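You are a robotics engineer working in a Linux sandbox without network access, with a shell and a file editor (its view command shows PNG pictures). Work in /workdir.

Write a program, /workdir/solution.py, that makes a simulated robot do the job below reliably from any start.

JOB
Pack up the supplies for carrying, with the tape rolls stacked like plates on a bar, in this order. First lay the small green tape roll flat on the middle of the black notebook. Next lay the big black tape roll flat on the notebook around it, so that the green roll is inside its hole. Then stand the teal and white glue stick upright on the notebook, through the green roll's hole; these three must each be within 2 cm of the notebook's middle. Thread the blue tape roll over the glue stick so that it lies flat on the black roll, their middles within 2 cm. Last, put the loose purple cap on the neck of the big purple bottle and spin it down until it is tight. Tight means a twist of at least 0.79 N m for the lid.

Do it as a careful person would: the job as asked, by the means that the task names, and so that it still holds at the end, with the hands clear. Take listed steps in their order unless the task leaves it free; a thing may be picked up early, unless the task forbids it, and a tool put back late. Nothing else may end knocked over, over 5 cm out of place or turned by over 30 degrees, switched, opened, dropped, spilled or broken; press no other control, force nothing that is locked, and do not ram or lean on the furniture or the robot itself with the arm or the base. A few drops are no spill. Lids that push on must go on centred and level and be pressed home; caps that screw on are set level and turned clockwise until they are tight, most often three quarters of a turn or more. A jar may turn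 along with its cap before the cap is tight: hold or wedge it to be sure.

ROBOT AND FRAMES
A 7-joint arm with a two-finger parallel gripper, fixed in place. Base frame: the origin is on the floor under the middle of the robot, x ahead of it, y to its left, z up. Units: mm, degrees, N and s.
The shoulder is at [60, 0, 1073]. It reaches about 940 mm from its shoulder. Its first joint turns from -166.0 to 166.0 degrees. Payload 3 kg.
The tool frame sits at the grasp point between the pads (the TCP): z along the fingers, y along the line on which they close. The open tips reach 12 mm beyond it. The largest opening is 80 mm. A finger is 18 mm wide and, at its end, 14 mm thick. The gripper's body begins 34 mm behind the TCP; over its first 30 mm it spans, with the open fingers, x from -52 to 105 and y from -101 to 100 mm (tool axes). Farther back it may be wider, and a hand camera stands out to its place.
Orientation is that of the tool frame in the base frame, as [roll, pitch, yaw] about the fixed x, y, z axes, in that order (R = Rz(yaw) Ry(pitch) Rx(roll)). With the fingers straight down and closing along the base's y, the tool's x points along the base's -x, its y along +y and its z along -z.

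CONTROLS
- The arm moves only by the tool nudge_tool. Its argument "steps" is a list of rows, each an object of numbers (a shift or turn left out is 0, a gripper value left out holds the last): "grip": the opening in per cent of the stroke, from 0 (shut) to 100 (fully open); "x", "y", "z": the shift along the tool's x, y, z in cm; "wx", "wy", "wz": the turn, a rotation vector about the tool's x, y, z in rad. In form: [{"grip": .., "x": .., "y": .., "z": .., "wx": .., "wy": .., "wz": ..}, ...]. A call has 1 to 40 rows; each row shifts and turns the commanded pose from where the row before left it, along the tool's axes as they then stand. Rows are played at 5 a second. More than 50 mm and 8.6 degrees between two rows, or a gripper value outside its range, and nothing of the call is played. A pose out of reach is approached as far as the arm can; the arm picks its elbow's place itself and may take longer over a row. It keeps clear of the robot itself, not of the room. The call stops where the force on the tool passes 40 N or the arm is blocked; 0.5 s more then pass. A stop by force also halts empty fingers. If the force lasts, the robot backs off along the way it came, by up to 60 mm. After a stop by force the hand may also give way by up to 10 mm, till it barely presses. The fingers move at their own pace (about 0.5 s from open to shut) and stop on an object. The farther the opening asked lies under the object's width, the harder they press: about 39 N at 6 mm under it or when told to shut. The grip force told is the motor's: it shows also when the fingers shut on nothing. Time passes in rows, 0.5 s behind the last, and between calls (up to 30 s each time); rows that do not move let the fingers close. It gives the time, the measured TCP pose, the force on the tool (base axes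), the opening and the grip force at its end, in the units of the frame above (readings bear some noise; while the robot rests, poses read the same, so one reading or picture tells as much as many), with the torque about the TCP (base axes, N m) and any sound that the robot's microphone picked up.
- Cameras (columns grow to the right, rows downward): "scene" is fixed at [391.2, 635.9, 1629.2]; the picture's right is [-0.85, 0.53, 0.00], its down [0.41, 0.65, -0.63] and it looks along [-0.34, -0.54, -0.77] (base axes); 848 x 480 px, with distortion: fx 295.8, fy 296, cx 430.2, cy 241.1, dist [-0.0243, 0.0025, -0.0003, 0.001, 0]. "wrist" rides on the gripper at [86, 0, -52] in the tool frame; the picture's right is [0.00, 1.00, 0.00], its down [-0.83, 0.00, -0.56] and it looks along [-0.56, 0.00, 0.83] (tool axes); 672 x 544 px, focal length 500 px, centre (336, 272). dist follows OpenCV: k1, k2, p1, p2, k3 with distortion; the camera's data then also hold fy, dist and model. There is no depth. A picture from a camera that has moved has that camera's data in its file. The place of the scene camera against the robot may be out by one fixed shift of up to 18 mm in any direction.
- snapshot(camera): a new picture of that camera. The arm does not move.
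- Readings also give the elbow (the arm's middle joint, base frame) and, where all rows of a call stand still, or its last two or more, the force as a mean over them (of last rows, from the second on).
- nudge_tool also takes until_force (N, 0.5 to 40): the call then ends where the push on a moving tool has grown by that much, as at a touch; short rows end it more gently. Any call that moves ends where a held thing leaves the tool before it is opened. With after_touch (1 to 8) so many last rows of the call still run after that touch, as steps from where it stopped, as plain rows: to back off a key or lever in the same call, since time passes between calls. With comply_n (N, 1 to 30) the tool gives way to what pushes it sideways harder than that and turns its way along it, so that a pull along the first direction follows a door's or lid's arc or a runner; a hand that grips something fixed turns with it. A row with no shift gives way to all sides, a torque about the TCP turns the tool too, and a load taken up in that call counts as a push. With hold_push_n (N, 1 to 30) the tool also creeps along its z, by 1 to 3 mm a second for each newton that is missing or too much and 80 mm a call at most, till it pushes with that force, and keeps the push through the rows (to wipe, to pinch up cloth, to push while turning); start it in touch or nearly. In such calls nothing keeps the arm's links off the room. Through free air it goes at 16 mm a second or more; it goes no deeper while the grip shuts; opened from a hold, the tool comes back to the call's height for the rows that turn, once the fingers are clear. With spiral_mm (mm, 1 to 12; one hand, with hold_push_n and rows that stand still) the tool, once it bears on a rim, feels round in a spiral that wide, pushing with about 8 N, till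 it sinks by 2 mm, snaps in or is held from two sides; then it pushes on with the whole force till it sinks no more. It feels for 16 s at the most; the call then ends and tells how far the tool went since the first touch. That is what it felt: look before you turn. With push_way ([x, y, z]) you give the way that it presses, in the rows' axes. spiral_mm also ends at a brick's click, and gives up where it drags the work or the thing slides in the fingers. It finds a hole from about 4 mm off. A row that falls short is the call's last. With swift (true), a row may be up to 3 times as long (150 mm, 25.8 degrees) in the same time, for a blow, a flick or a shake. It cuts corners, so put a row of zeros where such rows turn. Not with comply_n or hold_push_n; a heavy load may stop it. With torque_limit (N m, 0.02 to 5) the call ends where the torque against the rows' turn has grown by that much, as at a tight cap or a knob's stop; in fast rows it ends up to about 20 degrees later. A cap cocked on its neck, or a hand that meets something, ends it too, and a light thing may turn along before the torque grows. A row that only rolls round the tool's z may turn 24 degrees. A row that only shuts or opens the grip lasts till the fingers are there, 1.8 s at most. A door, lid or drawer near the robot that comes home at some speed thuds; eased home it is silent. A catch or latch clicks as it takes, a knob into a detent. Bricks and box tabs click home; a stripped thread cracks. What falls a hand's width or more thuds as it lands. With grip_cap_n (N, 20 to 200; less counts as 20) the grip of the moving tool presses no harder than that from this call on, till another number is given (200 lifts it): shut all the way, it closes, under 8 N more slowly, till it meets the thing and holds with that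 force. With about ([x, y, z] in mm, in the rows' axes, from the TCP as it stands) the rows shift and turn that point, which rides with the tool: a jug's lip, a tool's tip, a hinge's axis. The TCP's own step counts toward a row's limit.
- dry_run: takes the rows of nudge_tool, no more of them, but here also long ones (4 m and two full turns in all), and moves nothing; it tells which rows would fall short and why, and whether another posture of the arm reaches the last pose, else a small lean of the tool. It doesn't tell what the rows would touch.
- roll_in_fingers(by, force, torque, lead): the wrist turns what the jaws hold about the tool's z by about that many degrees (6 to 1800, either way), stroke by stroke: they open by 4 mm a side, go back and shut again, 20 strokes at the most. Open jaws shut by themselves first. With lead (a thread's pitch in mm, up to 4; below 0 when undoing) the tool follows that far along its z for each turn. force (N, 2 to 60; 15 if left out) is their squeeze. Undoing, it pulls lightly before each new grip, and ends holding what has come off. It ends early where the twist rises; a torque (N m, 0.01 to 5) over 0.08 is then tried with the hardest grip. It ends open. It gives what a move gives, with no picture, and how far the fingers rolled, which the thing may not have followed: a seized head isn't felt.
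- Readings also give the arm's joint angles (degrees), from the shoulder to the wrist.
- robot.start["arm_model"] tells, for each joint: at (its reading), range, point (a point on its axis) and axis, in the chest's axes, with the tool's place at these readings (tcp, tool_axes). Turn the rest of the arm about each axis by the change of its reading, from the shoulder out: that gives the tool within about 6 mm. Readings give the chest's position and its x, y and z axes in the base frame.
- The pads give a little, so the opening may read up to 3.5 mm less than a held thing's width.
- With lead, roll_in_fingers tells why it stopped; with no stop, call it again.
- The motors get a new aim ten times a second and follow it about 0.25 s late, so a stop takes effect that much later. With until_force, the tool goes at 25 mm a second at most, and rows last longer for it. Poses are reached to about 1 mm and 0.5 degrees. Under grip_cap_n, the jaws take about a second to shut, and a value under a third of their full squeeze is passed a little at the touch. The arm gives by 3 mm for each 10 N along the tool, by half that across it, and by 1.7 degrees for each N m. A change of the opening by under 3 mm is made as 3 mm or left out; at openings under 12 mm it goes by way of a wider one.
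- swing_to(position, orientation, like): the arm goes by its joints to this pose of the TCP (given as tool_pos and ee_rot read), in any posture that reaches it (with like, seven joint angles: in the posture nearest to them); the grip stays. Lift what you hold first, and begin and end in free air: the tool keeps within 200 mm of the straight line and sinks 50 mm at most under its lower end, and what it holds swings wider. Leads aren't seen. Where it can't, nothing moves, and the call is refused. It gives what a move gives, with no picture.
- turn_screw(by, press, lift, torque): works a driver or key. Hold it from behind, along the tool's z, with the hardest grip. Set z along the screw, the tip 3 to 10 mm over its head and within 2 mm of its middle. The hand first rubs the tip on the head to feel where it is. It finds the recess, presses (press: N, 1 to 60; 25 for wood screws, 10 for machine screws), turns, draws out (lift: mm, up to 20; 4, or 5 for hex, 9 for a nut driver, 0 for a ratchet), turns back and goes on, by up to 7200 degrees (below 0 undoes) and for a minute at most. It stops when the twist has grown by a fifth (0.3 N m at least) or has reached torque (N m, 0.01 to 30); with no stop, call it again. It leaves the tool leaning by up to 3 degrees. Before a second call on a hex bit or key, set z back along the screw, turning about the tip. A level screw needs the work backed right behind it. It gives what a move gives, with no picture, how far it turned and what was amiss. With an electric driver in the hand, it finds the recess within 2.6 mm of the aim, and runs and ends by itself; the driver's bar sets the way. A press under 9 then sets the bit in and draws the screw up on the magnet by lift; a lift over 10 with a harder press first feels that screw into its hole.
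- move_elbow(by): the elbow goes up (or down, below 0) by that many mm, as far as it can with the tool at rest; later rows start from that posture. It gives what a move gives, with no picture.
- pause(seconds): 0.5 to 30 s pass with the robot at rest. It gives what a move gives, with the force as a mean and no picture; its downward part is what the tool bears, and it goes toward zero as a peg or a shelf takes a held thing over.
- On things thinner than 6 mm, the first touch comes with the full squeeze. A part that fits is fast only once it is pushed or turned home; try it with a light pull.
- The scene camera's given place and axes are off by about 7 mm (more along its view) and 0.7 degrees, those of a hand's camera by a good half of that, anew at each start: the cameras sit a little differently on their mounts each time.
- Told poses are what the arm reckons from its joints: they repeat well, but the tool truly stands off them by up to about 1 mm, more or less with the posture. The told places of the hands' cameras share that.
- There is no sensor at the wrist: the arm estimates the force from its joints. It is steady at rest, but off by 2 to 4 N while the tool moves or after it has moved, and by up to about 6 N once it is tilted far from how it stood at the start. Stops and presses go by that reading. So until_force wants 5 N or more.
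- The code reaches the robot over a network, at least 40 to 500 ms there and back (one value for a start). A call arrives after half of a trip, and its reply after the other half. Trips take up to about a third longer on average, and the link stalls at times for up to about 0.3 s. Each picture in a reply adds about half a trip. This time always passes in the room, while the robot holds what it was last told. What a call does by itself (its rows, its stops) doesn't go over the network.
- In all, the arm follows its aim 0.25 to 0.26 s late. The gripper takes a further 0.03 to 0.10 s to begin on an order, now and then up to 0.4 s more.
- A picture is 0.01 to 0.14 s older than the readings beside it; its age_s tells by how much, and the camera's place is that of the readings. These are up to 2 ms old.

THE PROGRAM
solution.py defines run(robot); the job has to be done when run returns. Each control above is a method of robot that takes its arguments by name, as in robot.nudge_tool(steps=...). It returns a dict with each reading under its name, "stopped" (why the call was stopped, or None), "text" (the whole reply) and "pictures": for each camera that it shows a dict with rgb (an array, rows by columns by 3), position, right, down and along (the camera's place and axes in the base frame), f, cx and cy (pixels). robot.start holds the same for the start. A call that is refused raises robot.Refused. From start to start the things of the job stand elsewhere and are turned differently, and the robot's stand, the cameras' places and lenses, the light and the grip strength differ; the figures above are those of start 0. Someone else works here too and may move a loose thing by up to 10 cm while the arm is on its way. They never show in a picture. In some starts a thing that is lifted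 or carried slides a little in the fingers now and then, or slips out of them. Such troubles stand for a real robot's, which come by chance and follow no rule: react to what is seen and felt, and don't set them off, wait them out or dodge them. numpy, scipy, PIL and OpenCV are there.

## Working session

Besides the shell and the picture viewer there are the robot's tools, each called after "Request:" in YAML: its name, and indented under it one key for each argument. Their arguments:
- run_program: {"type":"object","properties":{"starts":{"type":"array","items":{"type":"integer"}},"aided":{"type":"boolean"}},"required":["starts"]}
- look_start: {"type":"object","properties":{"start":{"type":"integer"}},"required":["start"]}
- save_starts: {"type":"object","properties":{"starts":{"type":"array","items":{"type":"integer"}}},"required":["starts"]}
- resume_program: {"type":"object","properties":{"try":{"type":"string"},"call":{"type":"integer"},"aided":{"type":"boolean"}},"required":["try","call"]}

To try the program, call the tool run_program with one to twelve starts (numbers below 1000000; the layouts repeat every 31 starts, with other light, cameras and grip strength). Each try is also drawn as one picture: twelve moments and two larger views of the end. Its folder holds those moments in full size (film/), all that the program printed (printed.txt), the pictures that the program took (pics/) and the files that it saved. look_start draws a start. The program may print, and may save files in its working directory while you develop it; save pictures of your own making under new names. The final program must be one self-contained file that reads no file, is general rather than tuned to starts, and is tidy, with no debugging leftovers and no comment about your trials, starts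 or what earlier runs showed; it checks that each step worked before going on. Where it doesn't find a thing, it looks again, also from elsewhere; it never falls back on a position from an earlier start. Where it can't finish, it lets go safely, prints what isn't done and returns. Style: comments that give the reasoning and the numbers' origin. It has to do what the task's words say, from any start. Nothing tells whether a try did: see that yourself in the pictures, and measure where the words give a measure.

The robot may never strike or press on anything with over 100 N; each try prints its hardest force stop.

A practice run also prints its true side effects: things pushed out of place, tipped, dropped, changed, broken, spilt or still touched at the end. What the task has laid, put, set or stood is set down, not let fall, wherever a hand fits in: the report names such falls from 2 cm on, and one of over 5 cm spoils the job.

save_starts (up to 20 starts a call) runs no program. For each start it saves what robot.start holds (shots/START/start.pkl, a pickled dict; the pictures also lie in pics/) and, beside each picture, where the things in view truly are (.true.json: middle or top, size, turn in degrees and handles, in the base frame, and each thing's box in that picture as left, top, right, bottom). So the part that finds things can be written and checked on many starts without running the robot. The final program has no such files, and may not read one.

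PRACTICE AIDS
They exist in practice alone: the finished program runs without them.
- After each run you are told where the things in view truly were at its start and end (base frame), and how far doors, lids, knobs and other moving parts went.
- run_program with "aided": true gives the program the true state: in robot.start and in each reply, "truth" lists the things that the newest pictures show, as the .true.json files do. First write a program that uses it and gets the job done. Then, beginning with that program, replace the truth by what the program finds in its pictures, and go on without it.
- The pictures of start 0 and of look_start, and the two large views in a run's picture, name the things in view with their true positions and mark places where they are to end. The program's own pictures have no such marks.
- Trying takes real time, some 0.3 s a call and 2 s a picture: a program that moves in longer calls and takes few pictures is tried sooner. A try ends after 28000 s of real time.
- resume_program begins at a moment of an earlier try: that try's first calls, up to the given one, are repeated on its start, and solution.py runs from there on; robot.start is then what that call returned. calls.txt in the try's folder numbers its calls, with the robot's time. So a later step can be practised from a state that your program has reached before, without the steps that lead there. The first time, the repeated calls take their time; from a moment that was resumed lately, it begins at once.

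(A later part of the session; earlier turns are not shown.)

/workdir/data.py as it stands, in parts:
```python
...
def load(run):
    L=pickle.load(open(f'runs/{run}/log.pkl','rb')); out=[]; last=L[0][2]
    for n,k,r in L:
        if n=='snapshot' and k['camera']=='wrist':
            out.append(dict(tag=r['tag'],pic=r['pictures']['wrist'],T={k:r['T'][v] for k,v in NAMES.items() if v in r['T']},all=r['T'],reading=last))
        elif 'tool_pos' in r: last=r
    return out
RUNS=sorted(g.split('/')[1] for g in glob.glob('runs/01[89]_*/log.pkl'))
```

```bash
cd /workdir; cat solution.py; cat dev.py; cat data.py; cat vis.py; cat t4.py; cat ev.sh
```

```text
import sys; sys.path.insert(0,'/workdir')
from dev import *
exec(open('/workdir/src/p1_motion.py').read())
def run(robot):
    robot=Spy(robot); arm=Arm(robot)
    def snap(tag): robot.tag=tag; robot.snapshot(camera='wrist')
    def tr(k):
        t=robot.T[NAMES[k]]; return np.array(t['centre']),t
    def tell(tag,k):
        c,t=tr(k); q=arm.measured(); print(tag,k,'t',arm.reading['time'],c,'tilt',t['tilt'],'in tool',axes_of(q).T@(c-q[:3]),'w',arm.width,'Fz',arm.reading['ft_force'][2],'z',round(q[2],1),(arm.reading['stopped'] or '')[:60])
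    try:
        for a in (95,70,45,20,-5,-30,-55) if azimuth(arm.aim)>15 else (-55,-30,-5,20,45,70,95):
            p=SHOULDER+390*heading(a); arm.move(np.array([p[0],p[1],1380,0,0,3])); snap('survey')
        az=[azimuth(tr(k)[0]) for k in NAMES if NAMES[k] in robot.T]; A=np.linspace(min(az),max(az),4)
        for a in (A if a<0 else A[::-1]):
            p=SHOULDER+550*heading(a); arm.move(np.array([p[0],p[1],1330,0,0,0])); snap('far')
        def posts(skip=()):
            P=[(0,0,5000,895)]
            for k,r in (('green',31),('black',58),('blue',56),('glue',13),('cap',29)):
                if k not in skip and NAMES[k] in robot.T: c,t=tr(k); P.append((c[0],c[1],r,t['foot_top_z'][1]))
            c,t=tr('bottle'); h=heading(t['yaw'])
            P+=[(*(c+h*d)[:2],48,1145) for d in (-38,0,38)]+[(c[0],c[1],32,1193)]
            return np.array(P)
        def best(cands,balls,P,h):
            cands=np.array(cands)
            g=np.min([clearance(raised(cands,dz),balls,P[1:] if dz==0 else P) for dz in (0,h/3,2*h/3,h)],0)
            g=np.minimum(g,clearance(cands,balls[balls[:,2]<-30],P)-5)
            sc=np.minimum(g,30)-abs(cands[:,3])*.03-abs(cands[:,4])*1.0-abs(cands[:,5])*.4
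            i=int(np.argmax(sc)); print('  pick',cands[i],round(g[i],1)); return cands[i]
        def travel(b,balls,P):
            t=time.time(); c=plan(arm.aim,b,balls,P,lambda n:1+np.maximum(n[:,2]-1000,0)/200); print('  way',len(c),'top',c[:,2].max().round(),'%.1fs'%(time.time()-t))
            if not arm.move(*c,step=35): print('STOP',arm.reading['text'][-200:])
            r=arm.reading; off=np.cross(heading(azimuth(arm.aim)),np.array(r['elbow'])-SHOULDER)[2]
            if abs(off)>30:
                arm.reading=r2=robot.move_elbow(by=120); print('  ELBOW',round(off),r['joint angles'],'->',r2['joint angles'],'dt',round(r2['time']-r['time'],1),np.array(r2['tool_pos'])-arm.aim[:3],r2['text'].split('\n')[-1][:100])
        todo=[('green',0,-4,80,62,0),('black',47.7,-8,42,19.5,0),('glue',0,-17,60,25,0),('blue',47,-3,40,18,48)]; lost=0
        while todo and lost<4:
            k,off,dz,op,wall,hp=job=todo.pop(0)
            for it in range(4):
                c,t=tr(k); top=t['foot_top_z'][1]; cands=[]
                for spin in range(-90,181,15):
                    for side in ((-1,1) if off else (0,)):
                        for pitch in range(-28,29,4):
                            ax=turn((azimuth(c)+spin)*UP)@turn([0,pitch,0])@DOWN
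                            y=unit(ax[:,1]*[1,1,0]); cands.append(pose_of(np.array([*(c-side*off*y)[:2],top+dz]),ax))
                g=best(cands,hand_balls(op),posts([k]),75)
                travel(raised(g,75),hand_balls(80),posts()); arm.grip(op); snap('look '+k); tell('look',k)
                arm.move(raised(g,40)); snap('look '+k); tell('look',k)
                if np.linalg.norm(tr(k)[0]-c)<2: break
                arm.move(raised(g,75))
            arm.move(raised(g,25)); arm.move(g,step=5,until_force=8); arm.grip(0); tell('gripped',k)
            arm.move(raised(g,20),step=10); snap('held '+k); tell('lifted',k)
            arm.move(raised(g,60),step=25); tell('up',k)
            if arm.width<5: print('LOST',k); robot.pause(seconds=3); snap('lost'); tell('lost',k); robot.snapshot(camera='scene'); lost+=1; todo=[job]+todo if tr(k)[1]['tilt']<10 and tr(k)[0][2]>900 else todo; continue
            q=arm.measured(); inhand=axes_of(q).T@(tr(k)[0]-q[:3]); size=tr(k)[1]['size']; dn=axes_of(q).T@-UP
            load=np.array([[*inhand,size[0]/2 if k!='glue' else 13]]+([[*(inhand+36*dn),13]] if k=='glue' else []))
            if off: load=np.array([[*(inhand+45*axes_of(q).T@heading(a)+dn*(size[2]/2-13)),13] for a in range(0,360,30)])
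            balls=np.vstack([hand_balls(wall),load])
            tk={'green':'notebook','black':'green','glue':'green','blue':'glue'}[k]
            for it in range(3):
                goal=tr(tk)[0].copy(); goal[2]=923+hp+size[2]/2
                cands=[]
                for spin in range(-90,181,15):
                    ax=turn((azimuth(goal)+spin)*UP)@turn([0,g[5],0])@DOWN
                    p=goal-ax@inhand
                    if k=='blue': p-=9*np.sign(inhand[1])*ax[:,1]
                    cands.append(pose_of(p,ax))
                done=['green','black','glue','blue']; done=done[:done.index(k)+1]
                h=70
                d=best(cands,balls,posts(done),h)
                v=raised(d,h if k!='green' else 150)
                if off:
                    v[:3]+=axes_of(d)[:,1]*95*np.sign(inhand[1])
                    if clearance(v,balls,posts([k]))[0]<10: v=raised(d,h); v[:2]-=axes_of(d)[:2,0]*70
                    if clearance(v,balls,posts([k]))[0]<10: v=raised(d,h)
                travel(v,balls,posts([k])); snap('over '+k); tell('over',k)
                travel(raised(d,h),balls,posts([k]))
                if flat_distance(tr(tk)[0],goal)<2: break
                print('MOVED',tk)
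            if arm.width<5: print('LOST',k); robot.pause(seconds=3); snap('lost'); tell('lost',k); robot.snapshot(camera='scene'); lost+=1; todo=[job]+todo if tr(k)[1]['tilt']<10 and tr(k)[0][2]>900 else todo; continue
            q=arm.measured(); d[:2]+= (axes_of(q)@inhand-(tr(k)[0]-q[:3]))[:2]
            arm.move(d*1+[0,0,h,0,0,0]); arm.move(raised(d,25),step=15); snap('near '+k); tell('near',k)
            arm.move(raised(d,-5),step=4,until_force=6); tell('touch',k)
            arm.grip(wall+(6 if k=='blue' else 14)); tell('open',k)
            arm.move(raised(arm.aim,40),step=12); arm.move(raised(arm.aim,60)); snap('after '+k); tell('after',k)
        arm.grip(80)
        c=tr('bottle')[0]
        cands=[np.array([*(c-pull*heading(azimuth(c)))[:2],1265,0,0,p]) for pull in (0,30,60) for p in (0,-8,-16,-24)]
        g=cands[int(np.argmax(np.minimum(clearance(np.array(cands),hand_balls(80),posts()),20)))]
        travel(g,hand_balls(80),posts()); snap('look bottle'); tell('look','bottle')
        if 'lid' in robot.T:
            c=tr('cap')[0]; g=best([np.array([c[0],c[1],934,s,0,p]) for s in range(-90,181,15) for p in range(-28,29,4)],hand_balls(80),posts(['cap']),75)
            travel(raised(g,75),hand_balls(80),posts()); snap('look cap'); tell('look','cap')
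            arm.move(raised(g,40)); snap('look cap'); tell('look','cap')
            if flat_distance(tr('cap')[0],c)<2:
                arm.move(g,step=5,until_force=8); arm.grip(0); arm.move(raised(g,40),step=10); snap('held cap'); tell('held','cap')
                arm.move(raised(g,3),step=5,until_force=6); arm.move(g,step=3,until_force=6); arm.grip(80); arm.move(raised(g,75))
    finally:
        robot.save()
import pickle, numpy as np, time
np.set_printoptions(precision=1,suppress=True,linewidth=170)
class Spy:
    """logs all calls and replies (with truth when aided)"""
    def __init__(s,robot):
        s._r=robot; s.start=robot.start; s.Refused=robot.Refused; s.log=[('start',{},robot.start)]; s.T={}; s.upd(robot.start); s.tag=''; s.verbose=False
    def upd(s,r):
        for t in r.get('truth',[]) or []: s.T[t['name']]=t
    def __getattr__(s,name):
        def f(**k):
            r=getattr(s._r,name)(**k); s.upd(r); r2=dict(r); r2['tag']=s.tag; r2['T']=dict(s.T); s.log.append((name,k,r2))
            if s.verbose and 'tool_pos' in r: print('   #%d'%(len(s.log)-1),r['time'],r['tool_pos'],r['ee_rot'],'F',r['ft_force'],'Tz',r['ft_torque'][2],'w',r['width'],(r['stopped'] or '')[:70],[k for k in r if 'reach' in k or 'sound' in k or 'hear' in k] or '')
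            return r
        return f
    def save(s): pickle.dump(s.log,open('log.pkl','wb'))
NAMES={'green':'insulating tape','black':'duct tape','blue':'masking tape','glue':'glue stick','notebook':'notebook','bottle':'laundry detergent','cap':'lid'}
import pickle,glob,numpy as np
from dev import NAMES
def load(run):
    L=pickle.load(open(f'runs/{run}/log.pkl','rb')); out=[]; last=L[0][2]
    for n,k,r in L:
        if n=='snapshot' and k['camera']=='wrist':
            out.append(dict(tag=r['tag'],pic=r['pictures']['wrist'],T={k:r['T'][v] for k,v in NAMES.items() if v in r['T']},all=r['T'],reading=last))
        elif 'tool_pos' in r: last=r
    return out
RUNS=sorted(g.split('/')[1] for g in glob.glob('runs/01[89]_*/log.pkl'))
import time
exec(open('/workdir/src/p1_motion.py').read()); exec(open('/workdir/src/p2_vision.py').read())
from data import *
from mont import mont
np.set_printoptions(precision=2,suppress=True,linewidth=170)
def draw(im,view,shape,place,col=(255,255,0)):
    local=np.linalg.inv(view.camera)@place; eye=np.linalg.inv(local)[:3,3]
    for c,p,o,a,b in shape.edges:
        sh=(np.sum((eye-p)*a,1)>0)!=(np.sum((eye-p)*b,1)>0)
        for u,v in view.pixels(apply(local,p[sh])):
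            if 0<=u<671 and 0<=v<543: im[int(round(v)):int(round(v))+1,int(round(u)):int(round(u))+1]=col; cv2.circle(im,(int(round(u)),int(round(v))),1,col,1)
    return im
def true_place(T,k):
    t=T['bottle' if k=='mouth' else k]; c=np.array(t['centre'],float)
    if k=='bottle': c[2]=910
    elif k=='mouth': c[2]=1162.5
    elif t['tilt']==0 and abs(t['foot_top_z'][0]-910)<.6: c[2]=910+SHAPES[k].height/2
    return place_of(c,turn(t['yaw']*UP))
def getcal():
    return {run:calibrate([d['pic'] for d in load(run) if d['tag']=='survey'],80)[0] for run in RUNS}
from vis import *
cal=pickle.load(open('v/cal.pkl','rb'))
for run in RUNS:
    if run=='018_start19': continue
    D=load(run); Tend=D[-1]['T']; S=[d for d in D if d['tag'] in('survey',)]; T={**Tend,**S[-1]['T']}
    V=[View(d['pic'],cal[run],finger_corners(80)) for d in S]; line=run.ljust(12); t=time.time()
    for k,sh in SHAPES.items():
        P=true_place(T,k); good=[];bad=[]
        for v in V:
            for Q,m in search(v,sh,P[2,3],range(0,180,10) if k in('notebook','bottle') else (0,)):
                Q,m=refine([v],sh,Q,[4,4,0,0,0,4 if k in('notebook','bottle') else 0],(4,2.5) if k!='bottle' else (8,5))
                e=np.linalg.norm((Q-P)[:3,3]); (good if e<25 else bad).append((m,e))
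        g=max(good,default=(0,0)); line+=' | %s %d %.2f e%2.0f b%.2f'%(k[:4],len(good),*g,max(bad,default=(0,0))[0])
    print(line,'%.0fs'%(time.time()-t))
#!/bin/bash
# events of a run number
for d in runs/$1_start*; do echo "== $d"; grep -E "LOST|MOVED|STOP|Trace|Error|Trouble|lost|left the|pick .* (-|[0-9]\.)[0-9.]*$" $d/printed.txt | cut -c1-200; done
```

View /workdir/start0/pics/000_scene.png

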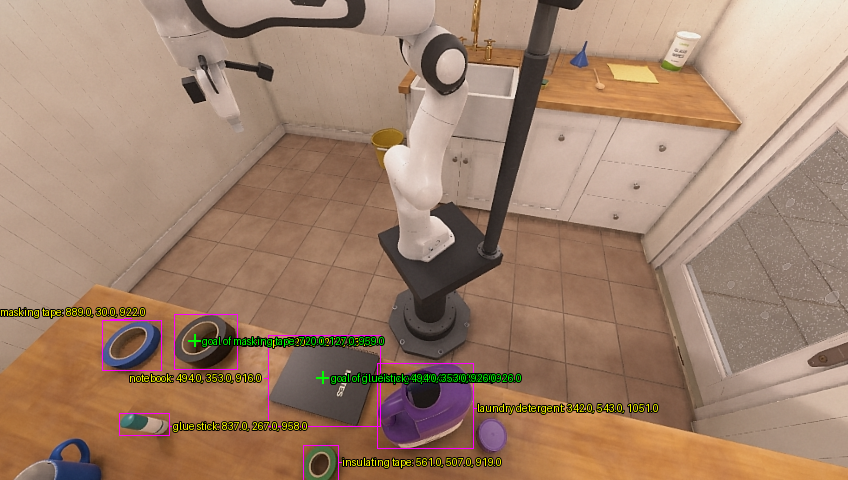

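```bash
cd /workdir; cat mont.py summ.py; ls runs; ls shots | head -50; python3 -c "
from data import *
D=load('019_start2' if '019_start2' in RUNS else RUNS[0])
print(RUNS)
print([d['tag'] for d in D])
for k,t in D[-1]['all'].items(): print(k,t)
"
```

```text
import pickle, numpy as np, sys, cv2
def mont(ims, cols, path):
    h=max(i.shape[0] for i in ims); w=max(i.shape[1] for i in ims)
    rows=(len(ims)+cols-1)//cols
    M=np.zeros((rows*h,cols*w,3),np.uint8)
    for k,i in enumerate(ims):
        M[(k//cols)*h:(k//cols)*h+i.shape[0],(k%cols)*w:(k%cols)*w+i.shape[1]]=i
    cv2.imwrite(path,M[...,::-1])
if __name__=='__main__':
    for g in range(0,31,6):
        ims=[]
        for s in range(g,min(g+6,31)):
            d=pickle.load(open(f'shots/{s}/start.pkl','rb'))
            im=d['pictures']['scene']['rgb'].copy()
            cv2.putText(im,str(s),(5,25),0,1,(255,0,0),2)
            ims.append(im)
        mont(ims,2,f'v/sc{g}.png')
import pickle, json, numpy as np, sys
from PIL import Image
for s in range(31):
    d=pickle.load(open(f'shots/{s}/start.pkl','rb'))
    t=json.load(open(f'shots/{s}/pics/000_scene.true.json'))
    sc=d['pictures']['scene']
    print(s,d['tool_pos'],d['ee_rot'],d['chest position'],'cam',sc['position'],sc['along'],sc['f'],d['joint angles'])
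    for th in t['things']:
        print('    ',th['name'],th['centre'],th['size'],th['yaw'],th['tilt'],th['foot_top_z'],th.get('handles',''),th.get('box'))
003_start4
004_start4
005_start6
006_start6
007_start6
008_start6
009_start6
010_start6
011_start6
012_start6
013_start6
014_start6
015_start6
016_start6
017_start19
017_start6
018_start0
018_start19
018_start6
019_start1
019_start17
019_start19
019_start2
019_start24
019_start3
019_start4
019_start5
019_start7
019_start8
0
1
10
11
12
13
14
15
16
17
18
19
2
20
21
22
23
24
25
26
27
28
29
3
30
4
5
6
7
8
9
['018_start0', '018_start19', '018_start6', '019_start1', '019_start17', '019_start19', '019_start2', '019_start24', '019_start3', '019_start4', '019_start5', '019_start7', '019_start8']
['survey', 'survey', 'survey', 'survey', 'survey', 'survey', 'survey', 'far', 'far', 'far', 'far', 'look green', 'look green', 'held green', 'over green', 'near green', 'after green', 'look black', 'look black', 'held black', 'over black', 'near black', 'after black', 'look glue', 'look glue', 'held glue', 'over glue', 'near glue', 'after glue', 'look blue', 'look blue', 'look blue', 'look blue', 'held blue', 'over blue', 'near blue', 'after blue', 'look bottle', 'look cap', 'look cap', 'held cap']
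insulating tape {'name': 'insulating tape', 'centre': [651.0, 215.0, 932.0], 'size': [62.0, 62.0, 19.0], 'yaw': -36.0, 'tilt': 0, 'foot_top_z': [923.0, 942.0]}
notebook {'name': 'notebook', 'centre': [652.0, 215.0, 916.0], 'size': [155.0, 210.0, 13.0], 'yaw': 137.0, 'tilt': 0, 'foot_top_z': [910.0, 923.0]}
duct tape {'name': 'duct tape', 'centre': [651.0, 215.0, 947.0], 'size': [115.0, 115.0, 48.0], 'yaw': -144.0, 'tilt': 0, 'foot_top_z': [923.0, 971.0]}
glue stick {'name': 'glue stick', 'centre': [652.0, 215.0, 971.0], 'size': [25.0, 24.0, 97.0], 'yaw': -173.0, 'tilt': 0, 'foot_top_z': [923.0, 1020.0]}
masking tape {'name': 'masking tape', 'centre': [649.0, 223.0, 983.0], 'size': [112.0, 112.0, 25.0], 'yaw': -69.0, 'tilt': 0, 'foot_top_z': [971.0, 996.0]}
laundry detergent {'name': 'laundry detergent', 'centre': [325.0, 483.0, 1051.0], 'size': [165.0, 92.0, 283.0], 'yaw': -110.0, 'tilt': 0, 'foot_top_z': [910.0, 1193.0], 'handles': [[301.0, 420.0, 1073.0]]}
tape measure {'name': 'tape measure', 'centre': [517.0, 573.0, 943.0], 'size': [72.0, 32.0, 67.0], 'yaw': 115.0, 'tilt': 1, 'foot_top_z': [910.0, 977.0]}
lid {'name': 'lid', 'centre': [212.0, 536.0, 971.0], 'size': [58.0, 58.0, 40.0], 'yaw': 45.0, 'tilt': 0, 'foot_top_z': [951.0, 991.0]}
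pencil {'name': 'pencil', 'centre': [658.0, 417.0, 914.0], 'size': [172.0, 8.0, 8.0], 'yaw': 127.0, 'tilt': 0, 'foot_top_z': [910.0, 918.0]}
marker pen {'name': 'marker pen', 'centre': [700.0, 474.0, 919.0], 'size': [135.0, 20.0, 18.0], 'yaw': 142.0, 'tilt': 0, 'foot_top_z': [910.0, 928.0]}
door key {'name': 'door key', 'centre': [404.0, 661.0, 911.0], 'size': [60.0, 25.0, 2.0], 'yaw': 75.0, 'tilt': 0, 'foot_top_z': [910.0, 912.0]}
ruler {'name': 'ruler', 'centre': [813.0, 530.0, 911.0], 'size': [312.0, 34.0, 3.0], 'yaw': 133.0, 'tilt': 0, 'foot_top_z': [910.0, 913.0]}
mug {'name': 'mug', 'centre': [940.0, 177.0, 957.0], 'size': [116.0, 78.0, 95.0], 'yaw': -115.0, 'tilt': 0, 'foot_top_z': [910.0, 1005.0], 'handles': [[918.0, 128.0, 965.0]]}
kettle base {'name': 'kettle base', 'centre': [1182.0, 175.0, 921.0], 'size': [179.0, 179.0, 23.0], 'yaw': -45.0, 'tilt': 0, 'foot_top_z': [910.0, 933.0]}
kettle lid {'name': 'kettle lid', 'centre': [1185.0, 173.0, 1125.0], 'handles': [[1173.0, 184.0, 1148.0]], 'moves': 'turns', 'axis': [0.71, 0.71, 0.0], 'pivot': [1226.0, 132.0, 1125.0], 'now': -0.0, 'shut_open': [0.0, 82.0]}
kettle {'name': 'kettle', 'centre': [1205.0, 153.0, 1024.0], 'size': [219.0, 156.0, 196.0], 'yaw': -45.0, 'tilt': 0, 'foot_top_z': [926.0, 1122.0], 'handles': [[1271.0, 87.0, 1039.0]]}
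kettle switch {'name': 'kettle switch', 'centre': [1153.0, 68.0, 948.0], 'handles': [[1152.0, 63.0, 952.0]], 'moves': 'turns', 'axis': [0.97, -0.26, 0.0], 'pivot': [1163.0, 105.0, 948.0], 'now': 0.0, 'shut_open': [0.0, 14.0]}
kettle cord {'name': 'kettle cord', 'centre': [1198.0, 398.0, 931.0], 'corners': [[1204.0, 500.0, 931.0], [1245.0, 237.0, 918.0], [1245.0, 237.0, 918.0], [1207.0, 504.0, 959.0]], 'top_z': 1030.0}
tool drawer {'name': 'tool drawer', 'centre': [194.0, 747.0, 760.0], 'handles': [[29.0, 582.0, 783.0]], 'moves': 'slides', 'axis': [-0.71, -0.71, 0.0], 'now': 0.0, 'shut_open': [0.0, 420.0]}
microfibre cloth {'name': 'microfibre cloth', 'centre': [311.0, 909.0, 911.0], 'corners': [[300.0, 1088.0, 911.0], [131.0, 890.0, 911.0], [328.0, 712.0, 912.0], [497.0, 909.0, 911.0]], 'top_z': 915.0, 'own_corners': [[328.0, 712.0, 912.0], [497.0, 909.0, 911.0], [300.0, 1088.0, 911.0], [131.0, 890.0, 911.0]], 'lies_open': 1.0}
tape drawer {'name': 'tape drawer', 'centre': [192.0, 746.0, 574.0], 'handles': [[29.0, 582.0, 600.0]], 'moves': 'slides', 'axis': [-0.71, -0.71, 0.0], 'now': 0.0, 'shut_open': [0.0, 420.0]}
```

```bash
cd /workdir; ls runs/016_start6 runs/017_start6; for r in 015 016 017; do echo == $r; cut -c1-190 runs/${r}_start6/printed.txt | tail -45; done
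```

```text
runs/016_start6:
calls.txt
film
film.png
log.pkl
pics
printed.txt
solution.py

runs/017_start6:
calls.txt
film
film.png
log.pkl
pics
printed.txt
solution.py
== 015
nudge  t 40.8 [362.9, 498.8, 1171.9] [-179.7, -0.4, -41.3] F [-0.7, -0.9, 20.6] T [-0.26, 0.01, 0.07] w 56.3 32.7  {'mean force': [-0.47, -0.56, 18.26]}
nudge  t 42.4 [361.7, 498.6, 1171.7] [-179.6, -0.2, -72.5] F [0.4, -2.0, 17.8] T [-0.09, 0.23, 0.48] w 56.3 32.4  
    lid [362.0, 498.0, 1177.0] 0 B [362.0, 498.0, 1051.0] -158.0 0 rel 16.0
push t 55.5 [362.1, 499.3, 1171.5] [-179.7, -0.3, -73.0] F [0.5, -0.4, -0.1] T [0.09, 0.07, 0.28] w 56.3 32.6  
push t 69.7 [362.2, 499.1, 1171.3] [-179.6, 0.0, -72.8] F [1.7, 0.2, 18.9] T [0.06, 0.32, 0.35] w 56.3 32.6  
OFFSET 0 0 [0.41, 0.59, -0.42, -0.44] [-1.9, 1.6, 18.1]
    lid [362.0, 499.0, 1177.0] 0 B [362.0, 499.0, 1051.0] -161.0 0 rel 16.0
push t 87.3 [361.9, 499.3, 1171.2] [-179.8, -0.2, -73.5] F [0.2, -3.4, 0.3] T [0.32, 0.04, -0.05] w 56.3 31.8  {'mean force': [0.21, -3.3, 0.52]}
push t 89.7 [361.9, 499.3, 1171.2] [-179.8, -0.2, -73.4] F [0.1, -3.3, 0.6] T [0.31, 0.04, -0.04] w 56.3 32.9  {'mean force': [0.16, -3.29, 0.45]}
push t 103.8 [359.0, 497.6, 1171.1] [-179.6, -0.3, -73.3] F [4.9, 2.4, 18.6] T [-0.24, 0.37, 0.08] w 56.3 32.5  
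OFFSET 6 0 [0.43, 0.58, -0.32, -0.49] [-1.7, 0.0, 19.9]
    lid [356.0, 497.0, 1177.0] 0 B [357.0, 497.0, 1051.0] -161.0 0 rel 16.0
push t 124.1 [357.1, 497.1, 1170.8] [-179.8, -0.1, -73.5] F [-1.4, -0.5, 0.0] T [0.04, -0.13, 0.01] w 56.3 32.2  
push t 129.2 [361.9, 499.2, 1170.9] [-179.7, -0.2, -73.4] F [-0.8, -1.5, 0.2] T [0.33, -0.06, 0.14] w 56.3 32.8  {'mean force': [-0.87, -1.26, 0.42]}
push t 143.3 [367.4, 501.0, 1170.6] [-179.7, 0.0, -73.3] F [-4.1, -3.2, 17.8] T [-0.07, 0.18, 0.14] w 56.3 32.5  
OFFSET -6 0 [0.71, 0.5, -0.28, -0.34] [-0.6, -0.6, 20.3]
    lid [368.0, 501.0, 1177.0] 0 B [368.0, 501.0, 1051.0] -161.0 0 rel 16.0
push t 163.0 [368.5, 501.6, 1170.6] [-179.9, -0.2, -73.4] F [-0.8, -1.1, 5.1] T [0.18, 0.03, 0.02] w 56.3 32.4  
push t 175.9 [364.1, 499.6, 1171.0] [-179.6, -0.4, -73.3] F [3.4, 0.9, 1.0] T [0.09, -0.03, 0.05] w 56.3 32.8  {'mean force': [3.89, 1.38, 0.53]}
push t 190.2 [363.1, 495.4, 1170.3] [-179.9, -0.2, -73.2] F [-0.5, 2.4, 17.9] T [-0.22, 0.48, 0.11] w 56.3 32.5  
OFFSET 0 4 [0.48, 0.45, -0.21, -0.35] [-1.5, 2.5, 19.5]
    lid [364.0, 495.0, 1177.0] 0 B [364.0, 495.0, 1051.0] -161.0 0 rel 16.0
push t 209.0 [364.4, 495.2, 1170.3] [-179.8, -0.3, -73.7] F [-1.5, -0.3, 1.1] T [0.15, -0.24, -0.17] w 56.3 32.4  
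push t 211.4 [363.4, 497.7, 1170.5] [-179.8, -0.7, -73.4] F [2.1, -2.8, 0.3] T [0.06, -0.17, 0.04] w 56.3 32.7  {'mean force': [2.13, -2.91, 0.32]}
push t 225.6 [361.8, 501.0, 1170.7] [-179.8, -0.4, -73.3] F [2.4, -4.2, 18.7] T [-0.24, 0.29, 0.05] w 56.3 32.3  
OFFSET 0 -4 [0.11, 0.36, -0.24, -0.51] [0.3, 1.2, 20.4]
    lid [360.0, 503.0, 1177.0] 0 B [360.0, 503.0, 1051.0] -161.0 0 rel 16.0
push t 245.1 [360.4, 503.0, 1169.9] [-179.8, -0.2, -73.6] F [-0.8, 0.3, 2.2] T [0.02, 0.05, -0.08] w 56.3 32.7  
push t 247.6 [361.8, 500.1, 1170.3] [-179.9, 0.2, -73.3] F [-1.8, 3.3, 0.1] T [0.15, 0.22, 0.0] w 56.3 32.1  {'mean force': [-1.97, 3.45, 0.31]}
push t 261.7 [365.0, 492.0, 1170.2] [-179.9, -0.2, -73.4] F [-0.3, 3.3, 19.6] T [-0.41, 0.47, -0.06] w 56.3 33.0  
OFFSET 0 9 [0.15, 0.45, -0.37, -0.3] [-1.8, -1.1, 19.8]
    lid [366.0, 491.0, 1177.0] 0 B [366.0, 491.0, 1051.0] -161.0 0 rel 17.0
push t 281.3 [366.0, 490.9, 1169.3] [-180.0, -0.2, -73.7] F [1.3, 0.8, 2.9] T [0.0, -0.11, -0.01] w 56.3 32.8  
push t 291.7 [363.0, 498.8, 1170.0] [179.9, -0.6, -73.4] F [0.7, -2.0, 0.4] T [-0.22, 0.19, 0.2] w 56.3 32.7  {'mean force': [1.3, -1.66, 0.44]}
push t 305.8 [359.7, 506.9, 1170.5] [-179.4, 0.1, -73.4] F [1.3, -1.3, 19.5] T [-0.16, 0.16, 0.15] w 56.3 32.6  
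OFFSET 0 -9 [0.19, 0.16, -0.05, 0.02] [2.8, -0.3, 17.1]
    lid [360.0, 508.0, 1178.0] 2 B [362.0, 504.0, 1053.0] -159.0 2 rel 17.0
push t 324.6 [359.8, 507.7, 1170.1] [-179.4, -0.1, -73.3] F [2.7, -0.6, 0.3] T [0.02, 0.02, 0.06] w 56.3 33.0  
== 016
nudge  t 56.8 [362.4, 498.3, 1162.0] [-179.6, 0.3, -60.5] F [-3.8, -4.9, 30.2] T [0.11, 0.36, 0.11] w 62.8 0.1  {'mean force': [-3.39, -4.61, 27.84]}
    lid [355.0, 507.0, 1177.0] 0 B [355.0, 507.0, 1051.0] -152.0 0 rel 17.0
nudge  t 58.7 [364.7, 499.6, 1162.3] [-179.8, 0.8, -114.4] F [1.2, 2.7, 30.5] T [-0.12, 0.22, 0.05] w 56.1 33.1  
    lid [370.0, 512.0, 1177.0] 0 B [370.0, 512.0, 1051.0] 162.0 0 rel 17.0
nudge  t 60.0 [364.6, 499.4, 1162.4] [-179.8, 0.7, -114.4] F [0.6, 3.8, 13.2] T [0.3, -0.14, 0.02] w 56.1 32.8  
nudge  t 61.4 [364.3, 499.1, 1162.4] [-179.8, 0.5, -67.3] F [0.1, 3.2, 14.1] T [0.11, 0.13, -0.22] w 56.1 33.4  
    lid [359.0, 511.0, 1177.0] 0 B [359.0, 511.0, 1051.0] -151.0 0 rel 17.0
nudge grip t 63.3 [364.3, 499.1, 1162.6] [-179.9, 0.5, -67.3] F [-0.5, -0.5, 0.6] T [-0.06, -0.05, -0.04] w 63.0 0.1  {'mean force': [-0.61, -0.25, 0.59]}
nudge [ 363.   499.  1162.6] t 64.3 [362.5, 500.0, 1162.8] [-179.9, -0.7, -60.8] F [1.9, 4.5, 15.2] T [-0.09, -0.09, -0.12] w 63.0 0.1  
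nudge  t 66.7 [362.6, 500.5, 1162.5] [-179.7, -0.2, -60.8] F [2.6, 5.1, 30.5] T [0.01, 0.27, -0.1] w 63.0 0.1  {'mean force': [1.58, 5.27, 28.14]}
    lid [356.0, 512.0, 1177.0] 0 B [356.0, 512.0, 1052.0] -149.0 0 rel 16.0
nudge  t 68.7 [361.4, 499.3, 1162.5] [-179.9, 0.4, -113.6] F [-2.8, 0.4, 32.0] T [-0.16, 0.39, 0.46] w 53.5 33.3  
    lid [368.0, 514.0, 1177.0] 0 B [368.0, 514.0, 1051.0] 172.0 0 rel 17.0
nudge  t 69.9 [361.4, 499.4, 1162.5] [-179.9, 0.3, -113.7] F [-3.1, 0.9, 16.2] T [0.04, 0.19, 0.42] w 53.5 33.1  
nudge  t 71.3 [362.0, 500.0, 1162.5] [-179.9, 0.1, -76.5] F [1.1, 4.0, 14.2] T [0.25, 0.22, -0.13] w 53.5 32.5  
    lid [358.0, 516.0, 1177.0] 0 B [358.0, 516.0, 1051.0] -151.0 0 rel 16.0
nudge grip t 72.9 [362.0, 500.0, 1162.6] [180.0, 0.1, -76.5] F [0.2, -0.6, 1.0] T [-0.02, -0.04, 0.05] w 63.4 0.1  {'mean force': [0.28, -0.38, 0.82]}
nudge [ 363.   499.  1162.6] t 74.2 [363.8, 498.4, 1162.5] [-179.8, -0.8, -61.5] F [0.0, 2.8, 15.1] T [0.01, 0.1, -0.15] w 63.4 0.0  
nudge  t 76.6 [363.4, 498.9, 1162.2] [-179.6, -0.3, -61.4] F [-0.1, 3.3, 29.5] T [-0.01, 0.31, -0.1] w 63.4 0.1  {'mean force': [-0.05, 3.71, 27.95]}
    lid [357.0, 515.0, 1177.0] 0 B [357.0, 515.0, 1051.0] -148.0 0 rel 17.0
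nudge  t 78.5 [361.3, 499.9, 1162.5] [179.9, 0.5, -114.5] F [-4.5, 4.2, 29.4] T [0.3, 0.12, 0.19] w 46.2 32.7  
    lid [371.0, 523.0, 1177.0] 0 B [371.0, 524.0, 1052.0] -176.0 0 rel 17.0
nudge  t 79.8 [361.4, 500.2, 1162.6] [179.9, 0.1, -114.6] F [-3.4, 4.7, 14.7] T [0.31, 0.09, 0.18] w 46.2 32.8  
nudge  t 81.3 [363.7, 498.3, 1162.5] [-179.9, -0.4, -89.3] F [-0.1, 2.3, 15.5] T [0.01, 0.13, -0.14] w 46.0 31.5  
    lid [363.0, 523.0, 1177.0] 0 B [363.0, 524.0, 1052.0] -151.0 0 rel 17.0
nudge grip t 82.9 [363.6, 498.4, 1162.7] [-179.9, -0.4, -89.3] F [-0.1, -0.7, 2.9] T [0.0, -0.04, 0.13] w 63.0 0.0  {'mean force': [-0.2, -0.63, 2.62]}
nudge [ 363.   499.  1162.7] t 84.6 [362.5, 499.2, 1162.4] [-179.8, -0.3, -61.1] F [-1.8, 3.6, 15.4] T [-0.17, 0.02, -0.22] w 63.0 0.1  
nudge  t 87.0 [362.0, 499.8, 1162.2] [-179.6, 0.1, -61.0] F [-2.8, 1.9, 31.3] T [-0.04, 0.2, -0.14] w 63.0 0.2  {'mean force': [-2.44, 2.62, 28.69]}
    lid [354.0, 521.0, 1177.0] 0 B [354.0, 521.0, 1052.0] -135.0 0 rel 17.0
nudge  t 89.0 [357.8, 500.1, 1162.5] [179.7, 0.0, -114.0] F [-11.3, -3.9, 30.9] T [0.23, 0.57, 0.1] w 29.2 33.1  
    lid [371.0, 530.0, 1177.0] 0 B [371.0, 531.0, 1052.0] -154.0 0 rel 17.0
nudge  t 90.2 [360.1, 497.5, 1162.8] [-179.9, -0.5, -114.2] F [-9.8, -10.4, 16.4] T [-0.28, 0.57, 0.21] w 21.6 10.2  
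nudge  t 91.6 [361.8, 497.3, 1162.4] [-179.8, 0.1, -110.6] F [-2.6, -2.9, 12.8] T [-0.02, 0.16, 0.02] w 0.0 25.6  
    lid [377.0, 532.0, 1177.0] 0 B [377.0, 532.0, 1051.0] -150.0 0 rel 17.0
nudge grip t 93.4 [361.7, 497.3, 1162.5] [-179.9, 0.3, -110.7] F [-0.3, 0.9, 0.3] T [-0.16, 0.15, 0.15] w 63.0 0.0  {'mean force': [-0.36, 0.69, 0.65]}
nudge [ 363.   499.  1162.5] t 95.4 [366.1, 500.3, 1162.6] [-179.9, -0.7, -61.3] F [3.6, 2.3, 13.7] T [0.11, -0.06, -0.13] w 63.4 1.6  
nudge  t 97.8 [366.2, 500.6, 1162.2] [-179.3, -0.3, -61.3] F [3.1, 1.5, 29.7] T [0.13, -0.02, -0.13] w 63.0 0.0  {'mean force': [4.04, 2.35, 28.04]}
    lid [366.0, 539.0, 1177.0] 0 B [366.0, 539.0, 1051.0] -137.0 0 rel 17.0
nudge  t 99.8 [361.5, 500.2, 1163.0] [-179.7, 1.0, -114.2] F [-8.4, -4.4, 28.0] T [0.4, -0.06, 0.14] w 0.0 23.9  
    lid [370.0, 539.0, 1177.0] 1 B [368.0, 540.0, 1052.0] -137.0 1 rel 17.0
nudge  t 101.0 [362.1, 499.2, 1163.4] [-179.7, 0.2, -114.3] F [-5.4, -2.5, 16.8] T [0.25, 0.03, 0.16] w 0.0 24.3  
nudge  t 102.4 [361.8, 499.9, 1164.3] [-179.7, 0.5, -127.5] F [-6.2, -4.1, 15.4] T [0.45, -0.1, 0.19] w 0.0 24.1  
    lid [374.0, 541.0, 1178.0] 2 B [370.0, 540.0, 1053.0] -137.0 2 rel 17.0
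nudge grip t 104.8 [360.9, 499.5, 1165.4] [-179.7, 0.9, -127.1] F [-1.3, -2.1, 3.2] T [0.02, -0.01, 0.13] w 62.8 0.1  {'mean force': [-1.49, -2.11, 2.2]}
nudge [ 363.   499.  1165.4] t 107.2 [369.0, 499.2, 1163.3] [179.0, 0.0, -62.4] F [6.5, -0.9, 15.3] T [0.39, 0.18, -0.14] w 63.0 0.0  
== 017
  pick [260. 397. 925. -15.  -0. -16.] 16.5
Traceback (most recent call last):
  File "solution.py", line 48, in run
    travel(raised(g,90),hand_balls(op),posts()); arm.grip(op); snap('look '+k); tell('look',k)
    ~~~~~~^^^^^^^^^^^^^^^^^^^^^^^^^^^^^^^^^^^^^
  File "solution.py", line 38, in travel
    raise Trouble('no way')
<run_path>.Trouble: no way
```

```bash
cd /workdir; for r in 009 010 011 012 013 014; do echo == $r $(grep -c . runs/${r}_start6/printed.txt) $(grep -l swift runs/${r}_start6/solution.py); done; cat runs/014_start6/solution.py; cut -c1-170 runs/014_start6/printed.txt | tail -50
```

```text
== 009 20
== 010 15
== 011 9 runs/011_start6/solution.py
== 012 34
== 013 29
== 014 32 runs/014_start6/solution.py
import sys; sys.path.insert(0,'/workdir')
from lib import *
def run(robot):
    b=B(robot); N='laundry detergent'
    b.call('nudge_tool',steps=[dict(wz=np.radians(-15))]*2); b.rel()
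    b.call('nudge_tool',steps=[{}]*12,hold_push_n=30)
    b.push(37)
    b.call('nudge_tool',steps=[dict(wz=np.radians(25.7),z=.03)]*3,swift=True); b.rel()
    for k in range(4):
        b.push(0); b.call('nudge_tool',steps=[dict(wz=np.radians(-10))]*2); b.rel()
        b.push(37)
        b.call('nudge_tool',steps=[dict(wz=np.radians(20))],swift=True); b.rel()
    b.push(0)
    b.fine()
nudge  t 38.8 [362.7, 498.7, 1172.2] [179.9, -0.4, -11.3] F [1.1, -1.2, 0.8] T [0.17, 0.18, 0.18] w 56.5 33.3  
    lid [363.0, 499.0, 1177.0] 0 B [363.0, 499.0, 1051.0] -150.0 0 rel 323.0
nudge  t 42.0 [362.8, 498.6, 1172.1] [-179.7, -0.6, -11.3] F [-0.5, -1.7, 29.9] T [-0.14, 0.13, 0.18] w 56.3 32.6  {'mean force': [-0.14, -1.66, 26.5]}
push t 53.9 [362.8, 498.7, 1171.7] [-179.5, -0.6, -11.3] F [-0.3, -1.8, 37.0] T [-0.18, 0.2, 0.19] w 56.3 32.6  {'mean force': [-0.39, -1.98, 37.04]}
nudge  t 55.6 [362.6, 500.0, 1169.4] [-179.4, 0.3, -85.0] F [2.2, -2.0, 3.2] T [0.06, -0.11, 0.04] w 56.5 32.9 stopped in row 3: the force on the tool passed its limit at
    lid [362.0, 499.0, 1177.0] 0 B [362.0, 499.0, 1051.0] -164.0 0 rel 22.0
push t 69.5 [362.6, 499.9, 1169.4] [-179.4, 0.2, -85.0] F [-0.9, -2.0, -1.7] T [0.06, -0.1, 0.0] w 56.5 32.8  {'stops so far': '1, the hardest at 40 N'}
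nudge  t 70.7 [362.4, 500.3, 1169.4] [-179.4, 0.2, -65.2] F [-0.3, 0.0, -1.7] T [-0.06, -0.12, 0.08] w 56.5 33.1  {'stops so far': '1, the hardest at 40 N'}
    lid [362.0, 500.0, 1177.0] 0 B [362.0, 500.0, 1051.0] -144.0 0 rel 22.0
push t 83.9 [362.4, 500.3, 1169.3] [-178.9, 0.6, -64.6] F [-1.3, -4.8, 34.6] T [-0.39, 0.23, 0.45] w 56.5 33.1  {'stops so far': '1, the hardest at 40 N'}
nudge  t 85.0 [361.7, 501.4, 1166.9] [-179.2, 1.0, -84.1] F [0.0, -1.0, 28.5] T [-0.08, 0.32, 0.59] w 56.7 33.0  {'stops so far': '1, the hardest at 40 N'}
    lid [362.0, 501.0, 1177.0] 0 B [362.0, 501.0, 1051.0] -162.0 0 rel 22.0
push t 98.3 [361.7, 501.0, 1166.9] [-179.4, 0.6, -84.9] F [0.5, 2.7, 2.6] T [0.07, -0.02, 0.11] w 56.7 32.9  {'stops so far': '1, the hardest at 40 N'}
nudge  t 99.7 [361.8, 500.8, 1167.0] [-179.4, 0.3, -65.5] F [0.1, 0.5, 2.2] T [-0.08, -0.02, -0.34] w 56.7 33.2  {'stops so far': '1, the hardest at 40 N'}
    lid [362.0, 500.0, 1177.0] 0 B [362.0, 500.0, 1051.0] -143.0 0 rel 22.0
push t 112.9 [361.8, 500.8, 1166.5] [-178.7, 0.6, -64.9] F [-0.7, -3.7, 34.2] T [-0.13, 0.09, 0.07] w 56.7 33.1  {'stops so far': '1, the hardest at 40 N'}
nudge  t 113.9 [361.5, 501.2, 1163.4] [-179.1, 0.9, -83.7] F [-1.6, 0.8, 30.4] T [-0.15, 0.06, 0.61] w 56.9 32.9  {'stops so far': '1, the hardest at 40 N'}
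    lid [361.0, 501.0, 1177.0] 0 B [361.0, 501.0, 1051.0] -160.0 0 rel 22.0
push t 127.0 [361.8, 500.7, 1163.3] [-179.1, 0.3, -84.9] F [-1.6, 1.1, 4.0] T [-0.13, -0.28, 0.18] w 56.9 32.8  {'stops so far': '1, the hardest at 40 N'}
nudge  t 128.2 [362.4, 499.9, 1163.4] [-179.2, 0.1, -65.4] F [-1.2, 0.2, 3.0] T [-0.14, -0.03, -0.04] w 56.9 33.2  {'stops so far': '1, the hardest at 40 N'}
    lid [362.0, 500.0, 1177.0] 0 B [362.0, 500.0, 1051.0] -141.0 0 rel 22.0
push t 142.1 [362.2, 500.2, 1163.0] [-178.7, 0.7, -65.1] F [-1.6, -2.1, 34.2] T [-0.21, 0.09, 0.08] w 56.9 32.6  {'stops so far': '1, the hardest at 40 N'}
nudge  t 143.2 [361.9, 501.4, 1162.9] [-178.9, 0.8, -84.0] F [0.7, -1.4, 36.1] T [-0.38, 0.09, 0.44] w 56.9 32.9  {'stops so far': '1, the hardest at 40 N'}
    lid [362.0, 501.0, 1177.0] 0 B [362.0, 501.0, 1051.0] -160.0 0 rel 22.0
push t 157.0 [362.2, 500.6, 1163.1] [-179.2, 0.5, -84.9] F [-0.4, 2.6, 1.8] T [0.0, -0.2, 0.1] w 56.9 33.3  {'stops so far': '1, the hardest at 40 N'}
nudge  t 159.0 [362.1, 500.6, 1163.1] [-179.3, 0.0, -64.9] F [-0.2, -0.9, -0.9] T [0.17, -0.2, 0.1] w 56.9 33.2  {'stops so far': '1, the hardest at 40 N'}
    lid [362.0, 501.0, 1177.0] 0 B [362.0, 501.0, 1052.0] -140.0 0 rel 23.0
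push t 172.1 [361.9, 500.8, 1162.9] [-179.1, 0.5, -64.7] F [0.3, -0.3, 35.2] T [-0.24, 0.26, 0.2] w 56.9 33.8  {'stops so far': '1, the hardest at 40 N'}
nudge  t 173.1 [361.8, 500.9, 1162.8] [-179.1, 0.6, -84.0] F [-0.7, -3.5, 35.8] T [-0.26, 0.12, 0.52] w 56.9 32.6  {'stops so far': '1, the hardest at 40 N'}
    lid [361.0, 501.0, 1177.0] 0 B [361.0, 501.0, 1051.0] -160.0 0 rel 22.0
push t 186.3 [361.9, 500.6, 1162.9] [-179.4, 0.5, -84.5] F [0.1, 1.2, 2.2] T [0.2, -0.2, 0.24] w 56.9 33.1  {'stops so far': '1, the hardest at 40 N'}
FINE 22.0 [22.0, 22.0, 22.0, 22.0, 22.0, 22.0, 22.0, 22.0] [-1.1, 1.8, 4.5] [0.05, -0.1, -0.31]
```

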